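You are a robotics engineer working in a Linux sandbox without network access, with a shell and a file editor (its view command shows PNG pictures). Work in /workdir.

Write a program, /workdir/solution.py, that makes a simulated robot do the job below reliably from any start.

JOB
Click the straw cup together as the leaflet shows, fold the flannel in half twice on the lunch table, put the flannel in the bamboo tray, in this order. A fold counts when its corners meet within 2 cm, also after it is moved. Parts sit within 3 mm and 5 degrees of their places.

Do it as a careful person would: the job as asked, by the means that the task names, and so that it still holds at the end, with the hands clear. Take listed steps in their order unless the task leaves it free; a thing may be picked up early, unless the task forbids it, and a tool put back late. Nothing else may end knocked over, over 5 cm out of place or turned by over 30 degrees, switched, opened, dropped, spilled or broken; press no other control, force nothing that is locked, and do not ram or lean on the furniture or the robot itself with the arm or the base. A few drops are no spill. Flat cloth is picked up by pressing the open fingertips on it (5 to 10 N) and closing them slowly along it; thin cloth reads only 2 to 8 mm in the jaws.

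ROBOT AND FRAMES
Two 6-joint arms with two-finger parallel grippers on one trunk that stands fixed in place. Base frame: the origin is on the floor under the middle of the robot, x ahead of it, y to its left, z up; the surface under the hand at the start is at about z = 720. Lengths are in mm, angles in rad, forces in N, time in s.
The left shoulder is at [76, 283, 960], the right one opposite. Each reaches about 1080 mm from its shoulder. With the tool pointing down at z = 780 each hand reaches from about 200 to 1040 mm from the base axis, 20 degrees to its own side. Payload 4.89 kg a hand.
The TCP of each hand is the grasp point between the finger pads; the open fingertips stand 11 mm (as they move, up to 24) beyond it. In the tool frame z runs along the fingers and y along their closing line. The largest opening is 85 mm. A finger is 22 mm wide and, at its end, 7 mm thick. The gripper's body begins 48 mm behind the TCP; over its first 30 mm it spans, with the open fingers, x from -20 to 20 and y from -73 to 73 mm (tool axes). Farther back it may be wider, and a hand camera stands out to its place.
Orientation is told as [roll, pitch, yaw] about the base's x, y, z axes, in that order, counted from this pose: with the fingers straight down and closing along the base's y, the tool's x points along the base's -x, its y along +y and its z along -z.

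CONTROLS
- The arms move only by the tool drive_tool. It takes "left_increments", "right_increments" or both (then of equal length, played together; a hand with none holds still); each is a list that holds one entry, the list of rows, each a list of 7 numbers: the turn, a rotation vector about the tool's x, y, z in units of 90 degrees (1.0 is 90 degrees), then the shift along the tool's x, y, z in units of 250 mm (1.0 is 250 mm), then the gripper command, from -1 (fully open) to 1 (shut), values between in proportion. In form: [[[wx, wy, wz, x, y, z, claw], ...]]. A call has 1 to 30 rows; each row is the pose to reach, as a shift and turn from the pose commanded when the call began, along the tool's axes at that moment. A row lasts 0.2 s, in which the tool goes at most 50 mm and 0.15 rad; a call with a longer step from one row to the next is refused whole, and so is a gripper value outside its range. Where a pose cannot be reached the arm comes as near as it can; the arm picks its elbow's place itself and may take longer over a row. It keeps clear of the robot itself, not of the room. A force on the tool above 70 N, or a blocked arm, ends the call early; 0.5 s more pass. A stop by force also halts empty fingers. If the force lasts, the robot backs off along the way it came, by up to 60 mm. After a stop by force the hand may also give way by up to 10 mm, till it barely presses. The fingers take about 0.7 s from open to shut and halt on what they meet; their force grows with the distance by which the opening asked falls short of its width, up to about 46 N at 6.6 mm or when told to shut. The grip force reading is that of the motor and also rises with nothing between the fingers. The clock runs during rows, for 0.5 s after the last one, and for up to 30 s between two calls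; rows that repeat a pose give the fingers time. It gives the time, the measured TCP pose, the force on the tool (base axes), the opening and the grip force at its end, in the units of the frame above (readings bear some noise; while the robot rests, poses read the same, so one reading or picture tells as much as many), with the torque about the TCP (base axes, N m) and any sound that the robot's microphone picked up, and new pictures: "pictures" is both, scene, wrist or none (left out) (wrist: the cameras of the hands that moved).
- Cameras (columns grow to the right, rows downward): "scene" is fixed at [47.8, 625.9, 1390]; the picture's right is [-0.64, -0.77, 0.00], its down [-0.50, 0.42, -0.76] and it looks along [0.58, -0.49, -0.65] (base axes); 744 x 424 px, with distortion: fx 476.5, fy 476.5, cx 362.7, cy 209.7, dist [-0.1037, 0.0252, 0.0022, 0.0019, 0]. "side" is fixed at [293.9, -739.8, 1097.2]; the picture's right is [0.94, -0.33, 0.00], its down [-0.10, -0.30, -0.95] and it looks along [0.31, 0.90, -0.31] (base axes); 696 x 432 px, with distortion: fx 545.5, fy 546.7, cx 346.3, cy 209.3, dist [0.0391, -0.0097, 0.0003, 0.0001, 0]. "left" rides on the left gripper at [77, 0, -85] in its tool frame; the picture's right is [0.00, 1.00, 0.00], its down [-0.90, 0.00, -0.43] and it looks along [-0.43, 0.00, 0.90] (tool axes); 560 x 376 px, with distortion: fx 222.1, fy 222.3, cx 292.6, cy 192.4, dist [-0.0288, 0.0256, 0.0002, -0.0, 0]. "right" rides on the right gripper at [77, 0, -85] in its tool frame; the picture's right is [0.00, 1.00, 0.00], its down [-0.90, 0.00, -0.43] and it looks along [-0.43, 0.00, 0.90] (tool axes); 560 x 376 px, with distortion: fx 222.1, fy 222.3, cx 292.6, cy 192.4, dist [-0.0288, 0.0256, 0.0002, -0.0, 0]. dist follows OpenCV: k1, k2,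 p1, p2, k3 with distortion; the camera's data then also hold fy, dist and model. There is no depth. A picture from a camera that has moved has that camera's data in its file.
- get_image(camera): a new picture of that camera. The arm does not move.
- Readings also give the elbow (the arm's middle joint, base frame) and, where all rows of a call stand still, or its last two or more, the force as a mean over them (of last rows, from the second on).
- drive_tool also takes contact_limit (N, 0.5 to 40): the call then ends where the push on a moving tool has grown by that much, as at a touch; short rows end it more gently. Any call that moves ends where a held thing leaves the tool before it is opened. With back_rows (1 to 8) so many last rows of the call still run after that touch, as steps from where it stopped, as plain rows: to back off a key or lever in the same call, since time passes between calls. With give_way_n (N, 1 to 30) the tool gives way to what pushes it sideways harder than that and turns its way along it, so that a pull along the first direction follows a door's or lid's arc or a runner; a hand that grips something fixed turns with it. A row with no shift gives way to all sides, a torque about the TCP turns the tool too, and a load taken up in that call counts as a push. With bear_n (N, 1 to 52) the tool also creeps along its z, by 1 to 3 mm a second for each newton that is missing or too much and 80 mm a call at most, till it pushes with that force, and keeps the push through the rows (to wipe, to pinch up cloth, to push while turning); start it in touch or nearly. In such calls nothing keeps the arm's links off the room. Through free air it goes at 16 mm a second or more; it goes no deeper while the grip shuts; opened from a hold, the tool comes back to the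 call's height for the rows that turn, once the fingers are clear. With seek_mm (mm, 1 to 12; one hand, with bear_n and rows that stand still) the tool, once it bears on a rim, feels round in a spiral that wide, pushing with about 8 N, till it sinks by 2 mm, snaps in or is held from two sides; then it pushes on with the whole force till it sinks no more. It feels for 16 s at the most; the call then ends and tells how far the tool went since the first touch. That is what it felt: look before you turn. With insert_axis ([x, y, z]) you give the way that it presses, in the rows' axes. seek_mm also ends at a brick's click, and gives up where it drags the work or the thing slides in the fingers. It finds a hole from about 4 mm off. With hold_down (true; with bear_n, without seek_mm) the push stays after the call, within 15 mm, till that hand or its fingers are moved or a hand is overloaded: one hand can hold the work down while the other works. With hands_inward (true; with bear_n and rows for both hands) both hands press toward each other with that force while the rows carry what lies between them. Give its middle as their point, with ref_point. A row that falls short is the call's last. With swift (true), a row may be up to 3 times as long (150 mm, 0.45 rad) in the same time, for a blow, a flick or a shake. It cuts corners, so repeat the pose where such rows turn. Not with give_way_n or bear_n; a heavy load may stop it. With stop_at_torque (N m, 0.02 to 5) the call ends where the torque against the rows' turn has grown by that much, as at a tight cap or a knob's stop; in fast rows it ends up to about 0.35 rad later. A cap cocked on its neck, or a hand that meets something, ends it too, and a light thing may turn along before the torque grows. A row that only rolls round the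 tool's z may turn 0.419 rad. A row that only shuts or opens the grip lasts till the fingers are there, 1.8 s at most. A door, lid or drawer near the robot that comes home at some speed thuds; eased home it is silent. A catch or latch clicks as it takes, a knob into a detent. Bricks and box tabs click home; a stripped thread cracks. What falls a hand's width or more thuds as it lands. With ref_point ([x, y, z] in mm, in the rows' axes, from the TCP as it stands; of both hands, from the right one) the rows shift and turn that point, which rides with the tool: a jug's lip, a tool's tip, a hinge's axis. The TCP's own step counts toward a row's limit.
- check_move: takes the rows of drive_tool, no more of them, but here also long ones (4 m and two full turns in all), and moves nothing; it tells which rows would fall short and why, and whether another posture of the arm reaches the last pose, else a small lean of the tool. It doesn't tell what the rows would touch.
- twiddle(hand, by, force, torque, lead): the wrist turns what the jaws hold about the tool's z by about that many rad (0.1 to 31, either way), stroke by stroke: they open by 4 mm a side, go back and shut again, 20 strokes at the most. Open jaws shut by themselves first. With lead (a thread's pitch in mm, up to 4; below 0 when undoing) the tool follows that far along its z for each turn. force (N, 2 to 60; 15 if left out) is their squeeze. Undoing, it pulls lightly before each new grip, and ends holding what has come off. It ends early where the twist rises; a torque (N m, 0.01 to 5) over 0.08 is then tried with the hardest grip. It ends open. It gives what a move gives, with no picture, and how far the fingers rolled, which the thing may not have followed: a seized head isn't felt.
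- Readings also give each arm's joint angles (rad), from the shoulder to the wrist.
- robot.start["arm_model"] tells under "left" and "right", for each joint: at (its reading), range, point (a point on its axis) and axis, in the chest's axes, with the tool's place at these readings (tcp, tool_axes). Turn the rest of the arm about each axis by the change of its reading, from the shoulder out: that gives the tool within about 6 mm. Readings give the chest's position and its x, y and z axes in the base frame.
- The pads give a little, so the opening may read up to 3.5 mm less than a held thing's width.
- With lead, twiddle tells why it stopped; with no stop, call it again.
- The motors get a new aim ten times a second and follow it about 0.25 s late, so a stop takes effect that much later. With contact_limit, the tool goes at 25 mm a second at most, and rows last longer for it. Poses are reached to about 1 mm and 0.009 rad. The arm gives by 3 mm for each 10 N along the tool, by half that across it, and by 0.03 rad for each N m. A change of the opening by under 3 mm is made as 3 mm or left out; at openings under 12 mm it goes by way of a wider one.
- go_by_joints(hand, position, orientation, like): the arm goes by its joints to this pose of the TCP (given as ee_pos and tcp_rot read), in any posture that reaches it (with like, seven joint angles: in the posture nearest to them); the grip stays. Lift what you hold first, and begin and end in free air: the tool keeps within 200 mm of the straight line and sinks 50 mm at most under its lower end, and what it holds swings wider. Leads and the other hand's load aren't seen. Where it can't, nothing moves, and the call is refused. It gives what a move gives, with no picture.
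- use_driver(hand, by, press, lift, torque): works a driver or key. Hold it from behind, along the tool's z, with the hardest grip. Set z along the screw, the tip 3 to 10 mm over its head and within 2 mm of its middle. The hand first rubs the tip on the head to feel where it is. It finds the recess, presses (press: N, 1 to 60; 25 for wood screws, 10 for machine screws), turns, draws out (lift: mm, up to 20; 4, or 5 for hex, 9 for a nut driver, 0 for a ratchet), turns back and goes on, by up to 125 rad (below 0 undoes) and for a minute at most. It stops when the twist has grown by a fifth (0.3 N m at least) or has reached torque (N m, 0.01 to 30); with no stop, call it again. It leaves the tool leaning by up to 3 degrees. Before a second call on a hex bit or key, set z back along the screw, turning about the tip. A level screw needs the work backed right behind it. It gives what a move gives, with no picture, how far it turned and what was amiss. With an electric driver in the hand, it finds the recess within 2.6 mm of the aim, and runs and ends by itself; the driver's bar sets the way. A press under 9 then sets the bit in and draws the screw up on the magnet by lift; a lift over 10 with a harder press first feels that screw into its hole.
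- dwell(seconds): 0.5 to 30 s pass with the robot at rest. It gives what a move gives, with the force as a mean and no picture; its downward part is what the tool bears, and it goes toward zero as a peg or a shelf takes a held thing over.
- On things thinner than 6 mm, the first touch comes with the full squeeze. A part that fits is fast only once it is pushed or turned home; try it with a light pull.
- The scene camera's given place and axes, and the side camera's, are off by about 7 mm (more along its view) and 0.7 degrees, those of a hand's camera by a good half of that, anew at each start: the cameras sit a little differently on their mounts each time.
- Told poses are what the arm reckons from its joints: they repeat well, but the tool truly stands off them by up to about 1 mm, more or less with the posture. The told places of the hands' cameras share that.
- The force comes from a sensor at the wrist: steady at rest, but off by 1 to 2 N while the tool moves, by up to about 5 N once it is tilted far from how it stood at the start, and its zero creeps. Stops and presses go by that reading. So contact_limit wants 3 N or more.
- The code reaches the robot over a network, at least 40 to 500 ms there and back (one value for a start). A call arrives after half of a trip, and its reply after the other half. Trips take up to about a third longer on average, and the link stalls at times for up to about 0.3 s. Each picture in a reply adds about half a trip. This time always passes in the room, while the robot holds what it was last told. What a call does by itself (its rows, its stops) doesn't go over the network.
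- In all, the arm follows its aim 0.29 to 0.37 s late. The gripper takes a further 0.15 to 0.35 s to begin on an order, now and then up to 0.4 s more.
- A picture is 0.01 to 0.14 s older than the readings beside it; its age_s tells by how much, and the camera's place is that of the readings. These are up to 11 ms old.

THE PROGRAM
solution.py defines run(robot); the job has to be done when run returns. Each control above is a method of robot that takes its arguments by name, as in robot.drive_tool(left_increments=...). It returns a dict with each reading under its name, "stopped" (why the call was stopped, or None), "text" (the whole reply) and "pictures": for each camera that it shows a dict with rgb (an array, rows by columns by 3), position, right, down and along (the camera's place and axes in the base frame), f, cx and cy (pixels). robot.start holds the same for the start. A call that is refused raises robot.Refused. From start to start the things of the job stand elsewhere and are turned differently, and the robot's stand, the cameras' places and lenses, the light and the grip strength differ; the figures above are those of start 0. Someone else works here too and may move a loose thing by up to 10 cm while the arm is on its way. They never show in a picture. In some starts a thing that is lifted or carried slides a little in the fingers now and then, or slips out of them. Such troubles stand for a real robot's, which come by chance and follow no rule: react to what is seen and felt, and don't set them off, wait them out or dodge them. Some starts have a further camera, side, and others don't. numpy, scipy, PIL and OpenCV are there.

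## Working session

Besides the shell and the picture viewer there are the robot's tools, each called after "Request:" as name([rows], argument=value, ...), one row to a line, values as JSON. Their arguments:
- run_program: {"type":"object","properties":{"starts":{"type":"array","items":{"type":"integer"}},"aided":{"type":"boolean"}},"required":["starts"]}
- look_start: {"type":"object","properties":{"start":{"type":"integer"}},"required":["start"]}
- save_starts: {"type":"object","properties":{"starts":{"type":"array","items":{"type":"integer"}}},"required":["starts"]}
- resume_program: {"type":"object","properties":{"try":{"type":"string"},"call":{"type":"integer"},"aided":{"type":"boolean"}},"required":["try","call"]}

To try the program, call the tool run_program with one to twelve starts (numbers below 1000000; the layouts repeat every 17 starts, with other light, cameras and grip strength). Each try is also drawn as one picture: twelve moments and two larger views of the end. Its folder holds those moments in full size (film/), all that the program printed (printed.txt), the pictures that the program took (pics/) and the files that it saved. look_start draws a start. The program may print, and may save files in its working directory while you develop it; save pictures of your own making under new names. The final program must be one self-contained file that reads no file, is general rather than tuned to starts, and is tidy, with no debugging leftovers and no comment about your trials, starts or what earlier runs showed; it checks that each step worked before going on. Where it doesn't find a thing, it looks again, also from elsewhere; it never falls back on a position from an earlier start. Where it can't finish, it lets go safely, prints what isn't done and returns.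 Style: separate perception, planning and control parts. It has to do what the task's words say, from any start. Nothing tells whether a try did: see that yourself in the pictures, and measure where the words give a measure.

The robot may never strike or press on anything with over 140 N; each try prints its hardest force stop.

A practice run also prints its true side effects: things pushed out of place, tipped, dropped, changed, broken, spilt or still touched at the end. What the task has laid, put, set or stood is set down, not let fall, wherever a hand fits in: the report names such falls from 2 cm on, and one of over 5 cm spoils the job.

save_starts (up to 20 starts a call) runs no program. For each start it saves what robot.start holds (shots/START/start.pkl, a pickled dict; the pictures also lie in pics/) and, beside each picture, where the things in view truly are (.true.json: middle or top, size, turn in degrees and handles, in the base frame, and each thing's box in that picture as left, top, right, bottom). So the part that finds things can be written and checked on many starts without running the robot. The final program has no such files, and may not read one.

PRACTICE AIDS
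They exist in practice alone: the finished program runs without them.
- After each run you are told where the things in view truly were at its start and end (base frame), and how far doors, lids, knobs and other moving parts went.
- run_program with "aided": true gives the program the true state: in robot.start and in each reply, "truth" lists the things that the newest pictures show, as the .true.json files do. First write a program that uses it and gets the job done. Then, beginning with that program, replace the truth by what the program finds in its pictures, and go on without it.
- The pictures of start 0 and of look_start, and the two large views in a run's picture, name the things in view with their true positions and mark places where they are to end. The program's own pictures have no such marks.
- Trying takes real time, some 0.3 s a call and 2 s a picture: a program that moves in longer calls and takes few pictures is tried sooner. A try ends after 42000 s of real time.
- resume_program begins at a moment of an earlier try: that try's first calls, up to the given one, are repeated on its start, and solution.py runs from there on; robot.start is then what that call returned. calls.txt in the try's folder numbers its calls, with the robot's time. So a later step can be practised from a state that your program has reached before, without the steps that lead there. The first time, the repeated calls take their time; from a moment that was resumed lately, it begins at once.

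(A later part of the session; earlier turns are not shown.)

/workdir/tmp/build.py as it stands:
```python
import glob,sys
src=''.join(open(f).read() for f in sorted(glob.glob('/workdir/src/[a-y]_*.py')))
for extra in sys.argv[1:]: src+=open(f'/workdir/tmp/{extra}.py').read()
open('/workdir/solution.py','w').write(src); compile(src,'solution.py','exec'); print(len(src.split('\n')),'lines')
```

```bash
cd /workdir; python3 tmp/build.py dbg cuponly
```

```text
2270 lines
```

Request:
run_program(starts=[626,631,635], aided=true)

```text
start 626: the program ran to its end; ended at 343 s after 148 calls; force stops 0; side effects: none; picture: runs/065_start626/film.png
truly, at the start (base frame, mm): two-handled cup holder middle [623.0, -137.0, 756.0], turned 17.0 degrees; white cup liner middle [640.0, -267.0, 773.0], turned -90.0 degrees; purple name band middle [637.0, -363.0, 735.0], turned -90.0 degrees; blue straw middle [645.0, -440.0, 790.0], turned -90.0 degrees; yellow cup lid middle [550.0, -270.0, 742.0], turned -90.0 degrees; pink mouthpiece middle [699.0, -269.0, 728.0], turned -23.0 degrees; green straw cover middle [550.0, -425.0, 762.0], turned -90.0 degrees; flannel middle [596.0, 94.0, 739.0], its own corners [[500.0, 107.0, 723.0], [582.0, 33.0, 723.0], [770.0, 128.0, 723.0], [566.0, 199.0, 724.0]], 36% lying open; lunch table top [750.0, 0.0, 720.0], turned 180.0 degrees; cloth tray top [584.0, 306.0, 725.0], turned -105.0 degrees; cup parts board middle [595.0, -345.0, 742.0], turned -90.0 degrees; bamboo tray middle [584.0, 306.0, 729.0], turned -105.0 degrees
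truly, at the end (base frame, mm): two-handled cup holder middle [448.0, -518.0, 756.0], turned 90.0 degrees; white cup liner middle [449.0, -517.0, 773.0], turned 164.0 degrees; purple name band middle [448.0, -517.0, 773.0], turned -71.0 degrees; blue straw middle [449.0, -517.0, 799.0], turned -90.0 degrees; yellow cup lid middle [449.0, -517.0, 823.0], turned -76.0 degrees; pink mouthpiece middle [449.0, -517.0, 867.0], turned 76.0 degrees; green straw cover middle [449.0, -517.0, 855.0], turned 1.0 degrees; flannel middle [596.0, 94.0, 739.0], its own corners [[500.0, 107.0, 723.0], [582.0, 33.0, 723.0], [770.0, 128.0, 723.0], [566.0, 199.0, 724.0]], 36% lying open; lunch table top [750.0, 0.0, 720.0], turned 180.0 degrees; cloth tray top [584.0, 306.0, 725.0], turned -105.0 degrees; cup parts board middle [595.0, -345.0, 742.0], turned -90.0 degrees; bamboo tray middle [584.0, 306.0, 729.0], turned -105.0 degrees

start 631: the program ran to its end; ended at 1148 s after 380 calls; force stops 0; side effects: none; picture: runs/065_start631/film.png
truly, at the start (base frame, mm): two-handled cup holder middle [623.0, -55.0, 756.0], turned -2.0 degrees; white cup liner middle [590.0, -217.0, 773.0], turned -90.0 degrees; purple name band middle [587.0, -313.0, 735.0], turned -90.0 degrees; blue straw middle [595.0, -390.0, 790.0], turned -90.0 degrees; yellow cup lid middle [500.0, -220.0, 742.0], turned -90.0 degrees; pink mouthpiece middle [495.0, -305.0, 743.0], turned -90.0 degrees; green straw cover middle [500.0, -375.0, 762.0], turned -90.0 degrees; flannel middle [545.0, 143.0, 740.0], its own corners [[450.0, 157.0, 723.0], [532.0, 83.0, 723.0], [719.0, 176.0, 723.0], [507.0, 241.0, 757.0]], 35% lying open; lunch table top [700.0, 50.0, 720.0],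 turned 180.0 degrees; cloth tray top [563.0, 322.0, 725.0], turned -93.0 degrees; cup parts board middle [545.0, -295.0, 742.0], turned -90.0 degrees; bamboo tray middle [563.0, 322.0, 729.0], turned -93.0 degrees; straw cup leaflet middle [868.0, 147.0, 853.0], turned -104.0 degrees
truly, at the end (base frame, mm): two-handled cup holder middle [398.0, -467.0, 756.0], turned -90.0 degrees; white cup liner middle [397.0, -466.0, 773.0], turned 4.0 degrees; purple name band middle [398.0, -467.0, 773.0], turned -57.0 degrees; blue straw middle [397.0, -466.0, 799.0], turned -55.0 degrees; yellow cup lid middle [397.0, -466.0, 823.0], turned -61.0 degrees; pink mouthpiece middle [397.0, -467.0, 866.0], turned -165.0 degrees; green straw cover middle [397.0, -466.0, 855.0], turned 166.0 degrees; flannel middle [545.0, 143.0, 740.0], its own corners [[450.0, 157.0, 723.0], [532.0, 83.0, 723.0], [719.0, 176.0, 723.0], [507.0, 241.0, 757.0]], 35% lying open; lunch table top [700.0, 50.0, 720.0], turned 180.0 degrees; cloth tray top [563.0, 322.0, 725.0], turned -93.0 degrees; cup parts board middle [545.0, -295.0, 742.0], turned -90.0 degrees; bamboo tray middle [563.0, 322.0, 729.0], turned -93.0 degrees; straw cup leaflet middle [868.0, 147.0, 853.0], turned -104.0 degrees

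start 635: the program ran to its end; ended at 472 s after 218 calls; force stops 0; side effects: none; picture: runs/065_start635/film.png
truly, at the start (base frame, mm): two-handled cup holder middle [713.0, -18.0, 756.0], turned 83.0 degrees; white cup liner middle [745.0, -168.0, 773.0], turned -84.0 degrees; purple name band middle [751.0, -263.0, 735.0], turned -84.0 degrees; blue straw middle [767.0, -339.0, 790.0], turned -84.0 degrees; yellow cup lid middle [656.0, -179.0, 742.0], turned -84.0 degrees; pink mouthpiece middle [577.0, -191.0, 728.0], turned -60.0 degrees; green straw cover middle [671.0, -334.0, 762.0], turned -84.0 degrees; flannel middle [695.0, 195.0, 738.0], its own corners [[599.0, 207.0, 723.0], [682.0, 133.0, 723.0], [871.0, 226.0, 723.0], [665.0, 300.0, 724.0]], 37% lying open; lunch table top [850.0, 100.0, 720.0], turned 180.0 degrees; cloth tray top [651.0, 406.0, 725.0], turned -83.0 degrees; cup parts board middle [708.0, -250.0, 742.0], turned -84.0 degrees; bamboo tray middle [651.0, 406.0, 729.0], turned -83.0 degrees
truly, at the end (base frame, mm): two-handled cup holder middle [548.0, -429.0, 756.0], turned 90.0 degrees; white cup liner middle [547.0, -429.0, 773.0], turned -176.0 degrees; purple name band middle [548.0, -428.0, 773.0], turned -84.0 degrees; blue straw middle [547.0, -429.0, 799.0], turned -78.0 degrees; yellow cup lid middle [547.0, -429.0, 823.0], turned -64.0 degrees; pink mouthpiece middle [548.0, -430.0, 867.0], turned 72.0 degrees; green straw cover middle [547.0, -429.0, 855.0], turned 6.0 degrees; flannel middle [695.0, 195.0, 738.0], its own corners [[599.0, 207.0, 723.0], [682.0, 133.0, 723.0], [871.0, 226.0, 723.0], [665.0, 300.0, 724.0]], 37% lying open; lunch table top [850.0, 100.0, 720.0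], turned 180.0 degrees; cloth tray top [651.0, 406.0, 725.0], turned -83.0 degrees; cup parts board middle [708.0, -250.0, 742.0], turned -84.0 degrees; bamboo tray middle [651.0, 406.0, 729.0], turned -83.0 degrees
```

```bash
cd /workdir; bash tmp/sum.sh 065; L=runs/065_start631/log.txt; n=$(grep -n '>> add straw' $L | head -1 | cut -d: -f1); m=$(grep -n '>> add cover' $L | head -1 | cut -d: -f1); sed -n "$n,$((m+32))p" $L | cut -c1-190 | grep -v '^<< search' | head -130
```

```text
== 065_start626 REAL 477  mount [-1.46, 0.62, -2.34, 0.05, 0.16, 0.09] table 720.0
   |liner |band |lid ag0.35li snap |straw tap |mouthpiece t102 snap |cover snap
== 065_start631 REAL 1880  mount [1.08, -0.2, -8.49, -0.22, -0.43, -0.2] table 720.0
   |liner |band |lid snap |straw tap |mouthpiece seek rim seek rim seek rim [305:the mouthpiece catches on the rim] stock |mouthpiece ERR341[-0.5, 1.5, 0.8]t101/95 seek rim seek rim seek rim [402:the mouthpiece catches on the rim] stock |mouthpiece t102 [450:the mouthpiece has slipped out of the fingers] stock |mouthpiece t102 seek [506:the right hand does not reach] [510:the right hand does not reach] stock |mouthpiece t102 seek rim seek rim seek rim [607:the mouthpiece catches on the rim] stock |mouthpiece t102 seek rim snap |cover seek rim seek rim snap
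== 065_start635 REAL 767  mount [1.76, 2.43, -6.08, -0.26, 0.25, 0.1] table 720.0
   |liner ag0.33li |band |lid snap |straw tap |mouthpiece ERR250[-1.7, 1.7, -0.0]t86/102 seek rim seek rim seek rim [310:the mouthpiece catches on the rim] stock |mouthpiece t90 top snap |cover snap
>> add straw
>> pick_up straw
>> reach_for straw
>> look_closely straw
   227.4 r n11 [649.9, -361.7, 174.0] > [649.0, -360.8, 174.7] y-15 l0 F[-0.3, 0.0, 0.3] g60.5/0.1 wrist  
   229.9 r n6 [628.1, -442.9, 174.0] > [627.0, -442.0, 174.4] y-15 l0 F[0.0, 0.4, -0.5] g60.5/0.1 wrist  
   232.4 r n6 [595.6, -390.7, 174.0] > [595.3, -389.7, 174.3] y-15 l0 F[-0.1, -0.3, -0.2] g60.5/0.0 wrist  
<< look_closely  straw mid [595.0, -389.4, 70.0] ax [-0.002, -0.001, 1.0] ERR [-0.0, 0.6, 0.0] tilt 0/0
   235.6 r n3 [594.8, -389.5, 174.0] > [593.9, -389.3, 174.4] y-15 l0 F[0.2, -0.4, 0.0] g38.5/0.0  
   238.6 r n9 [594.9, -389.5, 133.0] > [594.2, -389.2, 133.5] y-15 l0 F[0.0, 0.2, 0.4] g38.5/0.1 6  
   240.2 r n3 [594.9, -389.5, 133.0] > [594.1, -389.2, 133.5] y-15 l0 F[0.2, 0.3, 0.5] g38.5/0.1 wrist  
   AGREE 0.85 straw mid [595.4, -389.6, 70.0] ax [-0.009, 0.002, 1.0] ERR [0.4, 0.4, 0.0] tilt 1/0
<< reach_for  (straw mid [595.0, -389.4, 70.0] ax [-0.002, -0.001, 1.0] ERR [-0.0, 0.6, 0.0] tilt 0/0, Way([594.9, -389.5, 133.0] yaw -15 lean 0))
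   242.5 r n2 [594.9, -389.5, 133.0] > [594.1, -389.2, 133.5] y-15 l0 F[0.2, 0.2, 0.5] g15.2/44.6  
<< pick_up  (straw mid [-0.7, 0.0, 63.5] ax [-0.001, -0.0, -1.0], Way([594.9, -389.5, 133.0] yaw -15 lean 0))
>> bring_over_cup straw mid [-0.7, 0.0, 63.5] ax [-0.001, -0.0, -1.0]
>> sight_cup lid . 125.50
   246.5 r n14 [472.2, -486.0, 260.5] > [471.4, -485.6, 260.5] y-15 l0 F[0.2, 0.3, -0.1] g15.2/45.4 wrist  
<< sight_cup  .
   SEEN lid mid [398.0, -466.2, 103.0] ax [0.0, 0.0, 1.0] ERR [-0.0, 0.8, 0.0] tilt 0/0
<< bring_over_cup  straw mid [-1.6, 0.8, 63.7] ax [0.008, 0.007, -1.0]
   HELD straw mid [473.2, -485.4, 196.8] ax [-0.007, 0.012, 1.0] ERR [1.2, 0.6, -0.2] tilt 1/1
>> lower_into_cup straw mid [-1.6, 0.8, 63.7] ax [0.008, 0.007, -1.0]
   248.9 r n5 [396.6, -467.2, 258.7] > [395.3, -467.1, 258.6] y-15 l0 F[0.2, -0.4, -0.1] g15.2/44.5  
>> aim_straw straw mid [-1.6, 0.8, 63.7] ax [0.008, 0.007, -1.0]
   250.6 r n3 [398.9, -458.5, 251.8] > [397.9, -458.2, 251.5] y-15 l0 F[-0.4, -0.3, -0.1] g15.2/44.8 wrist  
<< aim_straw  straw mid [-1.9, 0.8, 64.6] ax [0.007, 0.008, -1.0]
   HELD straw mid [399.9, -457.4, 186.9] ax [-0.003, 0.002, 1.0] ERR [0.9, 0.6, -1.1] tilt 0/0
   252.8 r n3 [395.8, -467.1, 247.6] > [395.2, -466.5, 247.3] y-15 l0 F[0.1, 0.3, -0.1] g15.2/44.8 5  
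   254.2 r n2 [396.1, -467.4, 247.6] > [395.2, -466.4, 247.3] y-15 l0 F[0.0, 0.2, -0.2] g15.2/45.0  
   255.7 r n2 [396.3, -467.8, 247.6] > [395.5, -467.3, 247.4] y-15 l0 F[-0.1, 0.5, 0.1] g15.2/45.1  
   257.4 r n2 [396.2, -467.3, 247.6] > [395.4, -466.2, 247.0] y-15 l0 F[-0.2, 0.2, 0.1] g15.2/44.9  
>> tap_for_hole 243.58 25
   259.0 r n3 [396.2, -467.3, 247.6] > [395.4, -466.3, 247.0] y-15 l0 F[-0.4, 0.3, 0.0] g15.2/44.7  
   261.1 r n20 [396.2, -467.3, 218.6] > [395.4, -466.5, 242.8] y-15 l0 F[-0.3, 0.1, 0.9] g15.2/45.1 3.5 stopped in row 6 (right hand): the force on the tool changed by as much as  
   262.8 r n3 [398.0, -467.3, 247.6] > [397.8, -466.9, 247.3] y-15 l0 F[-0.3, 0.0, -0.5] g15.2/44.8  
   268.0 r n20 [398.0, -467.3, 218.6] > [397.9, -467.1, 218.7] y-15 l0 F[0.0, -0.1, 0.2] g15.2/44.9 3.5  
   273.3 r n22 [398.0, -467.3, 131.6] > [398.1, -466.9, 142.7] y-15 l0 F[-0.5, -0.1, 1.4] g15.2/44.5 9 stopped in row 22 (right hand): the force on the tool changed by as much as 
<< lower_into_cup  True
>> press 22.00 -0.10 .
   274.9 r n2 [398.1, -466.9, 139.9] > [397.8, -467.3, 142.5] y-15 l0 F[0.4, 0.3, 7.9] g15.2/44.7  
   276.3 r n2 [398.1, -466.9, 137.0] > [398.2, -466.9, 142.4] y-15 l0 F[-1.3, -0.4, 16.0] g15.2/45.1  
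   277.8 r n2 [398.1, -466.9, 135.2] > [398.3, -467.4, 142.3] y-15 l0 F[-1.3, 1.1, 19.1] g15.2/44.8  
   279.3 r n2 [398.1, -466.9, 134.4] > [398.3, -467.3, 142.3] y-15 l0 F[-0.8, 0.1, 21.2] g15.2/44.8  
   280.6 r n1 [398.1, -466.9, 140.8] > [397.8, -467.1, 142.6] y-15 l0 F[0.9, -0.7, 5.7] g15.2/44.8  
   281.9 r n1 [398.1, -466.9, 142.5] > [398.0, -467.2, 142.6] y-15 l0 F[0.0, -0.3, 3.0] g15.2/44.8  
   283.8 r n2 [398.1, -466.9, 142.5] > [398.0, -467.2, 142.6] y-15 l0 F[-0.3, -0.1, 0.2] g38.1/0.0  
   285.6 r n3 [398.1, -467.2, 180.5] > [397.9, -467.2, 180.5] y-15 l0 F[-0.1, -0.2, -0.6] g38.1/0.1  
>> add mouthpiece
>> pick_up mouthpiece
>> reach_for mouthpiece
>> look_closely mouthpiece
   289.0 r n11 [556.0, -295.5, 118.0] > [555.3, -295.6, 118.5] y-35 l0 F[0.1, 0.0, 0.5] g60.1/0.0 wrist  
   291.5 r n6 [507.8, -364.3, 118.0] > [507.3, -364.1, 117.8] y-35 l0 F[-0.2, 0.7, -0.1] g60.1/0.0 wrist  
   294.0 r n6 [495.1, -304.1, 118.0] > [494.2, -304.0, 118.1] y-35 l0 F[-0.2, -0.2, 0.0] g60.1/0.1 wrist  
<< look_closely  mouthpiece mid [494.7, -304.1, 23.0] ax [0.0, 0.0, 1.0] ERR [-0.3, 0.9, 0.0] tilt 0/0
   297.1 r n3 [494.7, -304.1, 118.0] > [494.3, -304.0, 118.1] y-35 l0 F[-0.1, -0.2, 0.1] g38.1/0.0  
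   301.6 r n17 [494.7, -304.1, 34.5] > [494.2, -304.4, 34.2] y-35 l0 F[-0.1, 0.0, 0.4] g38.1/0.0 6  
   303.3 r n3 [494.7, -304.1, 34.5] > [494.3, -304.4, 34.2] y-35 l0 F[-0.2, -0.2, 0.4] g38.1/0.1 wrist  
   AGREE 0.78 mouthpiece mid [495.0, -304.3, 23.0] ax [-0.002, 0.004, 1.0] ERR [-0.0, 0.7, 0.0] tilt 0/0
<< reach_for  (mouthpiece mid [494.7, -304.1, 23.0] ax [0.0, 0.0, 1.0] ERR [-0.3, 0.9, 0.0] tilt 0/0, Way([494.7, -304.1, 34.5] yaw -35 lean 0))
   305.7 r n2 [494.7, -304.1, 34.5] > [494.3, -304.4, 34.2] y-35 l0 F[-0.1, -0.1, 0.4] g14.7/44.4  
<< pick_up  (mouthpiece mid [-0.2, 0.0, 11.2] ax [0.003, 0.0, -1.0], Way([494.7, -304.1, 34.5] yaw -35 lean 0))
>> bring_over_cup mouthpiece mid [-0.2, 0.0, 11.2] ax [0.003, 0.0, -1.0]
>> sight_cup straw . 26.20
   309.7 r n15 [474.3, -466.1, 185.2] > [473.8, -466.2, 184.9] y0 l0 F[0.2, 0.3, 0.1] g14.7/44.5 wrist  
<< sight_cup  .
   SEEN straw mid [399.0, -466.3, 79.0] ax [0.0, 0.0, 1.0] ERR [-0.0, 0.7, 0.0] tilt 0/0
<< bring_over_cup  mouthpiece mid [-0.4, 0.0, 11.1] ax [0.012, 0.0, -1.0]
   HELD mouthpiece mid [474.1, -466.2, 173.7] ax [-0.008, -0.002, 1.0] ERR [-0.9, -0.2, -0.3] tilt 0/0
>> lower_into_cup mouthpiece mid [-0.4, 0.0, 11.1] ax [0.012, 0.0, -1.0]
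   312.1 r n5 [398.7, -466.4, 183.2] > [398.6, -466.5, 182.8] y0 l1 F[0.3, 0.4, 0.1] g14.7/44.9  
   313.8 r n3 [398.7, -466.4, 171.2] > [398.5, -466.6, 170.9] y0 l1 F[0.0, 0.1, 0.5] g14.7/45.1 5  
   315.3 r n2 [399.0, -466.3, 171.2] > [398.4, -466.5, 170.9] y0 l1 F[-0.2, 0.0, 0.3] g14.7/44.9  
   316.8 r n2 [399.4, -466.3, 171.2] > [398.4, -466.5, 170.9] y0 l1 F[-0.1, -0.2, 0.6] g14.7/44.8  
   318.3 r n2 [399.9, -466.3, 171.2] > [399.2, -466.2, 170.8] y0 l1 F[-0.4, -0.1, 0.3] g14.7/45.1  
   320.0 r n7 [399.9, -466.3, 145.2] > [399.9, -466.5, 167.1] y-0 l1 F[0.2, -0.1, 1.4] g14.7/44.7 9 stopped in row 4 (right hand): the force on the tool changed by as much as  
>> feel_for_hole
   337.6 r n3 [399.9, -466.5, 167.1] > [398.5, -464.6, 165.5] y-0 l0 F[0.9, -2.0, 7.8] g14.7/44.4 12 4 [-0.013999542671148512, -0.006999256850280214, 0.9998775041016488]  the right tool went
   338.9 r n1 [399.9, -466.5, 169.4] > [398.3, -463.5, 166.2] y-0 l1 F[0.1, -0.9, 1.9] g14.7/44.9  
<< lower_into_cup  False
   340.4 r n2 [398.3, -463.5, 191.2] > [398.0, -464.1, 190.1] y-0 l1 F[-0.3, 0.3, -0.4] g14.7/44.5  
>> bring_over_cup mouthpiece mid [-0.4, 0.0, 11.1] ax [0.012, 0.0, -1.0]
>> sight_cup straw . 26.15
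   342.9 r n7 [475.0, -466.3, 185.1] > [474.7, -466.5, 184.2] y-0 l1 F[-0.4, -0.2, -0.1] g14.7/44.8 wrist  
<< sight_cup  .
   SEEN straw mid [397.5, -466.5, 79.0] ax [0.0, 0.0, 1.0] ERR [-0.5, 0.5, 0.0] tilt 0/0
<< bring_over_cup  mouthpiece mid [-0.5, 0.1, 11.2] ax [0.02, 0.001, -1.0]
   HELD mouthpiece mid [475.1, -466.4, 173.0] ax [-0.01, -0.002, 1.0] ERR [-0.9, -0.4, -4.0] tilt 1/36
>> lower_into_cup mouthpiece mid [-0.5, 0.1, 11.2] ax [0.02, 0.001, -1.0]
   345.3 r n5 [397.1, -466.6, 183.2] > [396.8, -467.2, 182.5] y-0 l1 F[0.5, 0.0, 0.2] g14.7/44.6  
   347.0 r n3 [397.1, -466.6, 171.2] > [396.7, -467.4, 170.6] y-0 l1 F[-0.1, 0.1, 0.2] g14.7/44.7 5  
   348.5 r n2 [397.5, -465.8, 171.2] > [397.4, -466.9, 170.7] y-0 l1 F[-0.1, 0.1, 0.0] g14.7/45.1  
   349.9 r n2 [397.2, -465.5, 171.2] > [397.3, -465.9, 170.6] y-0 l1 F[-0.1, -0.2, 0.2] g14.7/45.2  
   351.4 r n2 [397.0, -466.2, 171.2] > [396.5, -467.2, 170.6] y-0 l1 F[0.0, 0.3, 0.1] g14.7/44.8  
   353.2 r n7 [397.0, -466.2, 145.2] > [396.9, -467.2, 165.0] y-0 l1 F[-0.8, 0.1, 2.2] g14.7/45.2 9 stopped in row 4 (right hand): the force on the tool changed by as much as  
>> feel_for_hole
   370.9 r n3 [396.9, -467.2, 165.0] > [396.8, -467.4, 164.8] y-0 l1 F[0.1, 1.1, 8.0] g14.7/44.9 12 4 [-0.01799902801574628, -0.001999674675630833, 0.9998360046986106]  the right tool went s
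   372.1 r n1 [396.9, -467.2, 167.4] > [397.0, -467.6, 164.9] y-0 l1 F[0.1, 0.3, 2.7] g14.7/44.3  
<< lower_into_cup  False
   373.6 r n2 [397.0, -467.6, 189.9] > [396.2, -467.4, 189.2] y0 l1 F[0.0, 0.3, -0.4] g14.7/44.8  
>> bring_over_cup mouthpiece mid [-0.5, 0.1, 11.2] ax [0.02, 0.001, -1.0]
>> sight_cup straw . 26.23
   376.1 r n7 [472.7, -466.5, 185.2] > [472.0, -466.0, 183.7] y0 l1 F[-0.4, 0.0, -0.2] g14.7/44.7 wrist  
<< sight_cup  .
   SEEN straw mid [398.2, -466.3, 79.0] ax [0.0, 0.0, 1.0] ERR [0.2, 0.7, 0.0] tilt 0/0
<< bring_over_cup  mouthpiece mid [-0.9, 0.1, 10.8] ax [0.021, 0.001, -1.0]
   HELD mouthpiece mid [472.7, -466.0, 172.9] ax [0.002, 0.003, 1.0] ERR [-0.3, 0.0, -4.1] tilt 0/37
>> lower_into_cup mouthpiece mid [-0.9, 0.1, 10.8] ax [0.021, 0.001, -1.0]
   378.4 r n5 [397.5, -466.3, 182.8] > [396.8, -465.9, 182.7] y-0 l1 F[0.2, 0.2, 0.0] g14.7/44.3  
   380.1 r n3 [397.5, -466.3, 170.8] > [397.0, -466.0, 170.1] y-0 l1 F[-0.1, -0.1, 0.2] g14.7/44.6 5  
   381.6 r n2 [398.0, -466.6, 170.8] > [397.1, -467.0, 170.1] y-0 l1 F[-0.5, 0.1, -0.1] g14.7/44.7  
   383.1 r n2 [398.5, -465.8, 170.8] > [398.0, -465.4, 170.1] y-0 l1 F[-0.6, 0.1, 0.4] g14.7/44.8  
   384.6 r n2 [398.0, -466.7, 170.8] > [397.6, -466.7, 170.2] y-0 l1 F[-0.5, 0.2, 0.1] g14.7/45.0  
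   386.4 r n7 [398.0, -466.7, 144.8] > [397.9, -466.8, 165.0] y-0 l1 F[-0.2, 0.5, 1.3] g14.7/44.8 9 stopped in row 4 (right hand): the force on the tool changed by as much as  
>> feel_for_hole
   404.1 r n3 [397.9, -466.8, 165.0] > [397.1, -466.8, 164.7] y-0 l1 F[0.6, -0.3, 7.6] g14.7/44.9 12 4 [-0.022997972220302178, 0.0019994696903392565, 0.999733512189479]  the right tool went 
   405.4 r n1 [397.9, -466.8, 167.3] > [396.8, -466.5, 164.9] y-0 l1 F[-0.3, -0.6, 3.0] g14.7/44.5  
<< lower_into_cup  False
   406.8 r n2 [396.8, -466.5, 189.9] > [396.6, -466.3, 189.1] y-0 l1 F[-0.3, 0.3, -0.5] g14.7/45.5  
>> take_back mouthpiece Way([494.7, -304.1, 34.5] yaw -35 lean 0)
   409.7 r n9 [494.7, -304.1, 193.5] > [494.6, -303.7, 191.5] y-35 l0 F[-0.6, -0.2, -0.4] g14.7/44.6  
!! add: the mouthpiece catches on the rim
>> let_go
>> let_go
   416.8 r n30 [494.6, -303.7, 71.9] > [494.5, -304.3, 72.0] y-35 l0 F[-0.2, -0.3, 0.4] g14.7/44.7 5  
   420.2 r n11 [494.6, -303.7, 28.0] > [494.7, -304.3, 32.4] y-35 l0 F[0.3, -0.2, 1.1] g14.7/44.9 5 stopped in row 11 (right hand): the force on the tool changed by as much as 
   422.5 r n3 [494.7, -304.3, 32.4] > [494.6, -304.3, 32.4] y-35 l0 F[0.1, -0.3, 0.6] g38.5/0.1  
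   425.2 r n8 [494.7, -304.3, 215.0] > [494.2, -304.3, 214.6] y-35 l0 F[-0.3, 0.0, -0.4] g38.5/0.1  
>> take_stock
```

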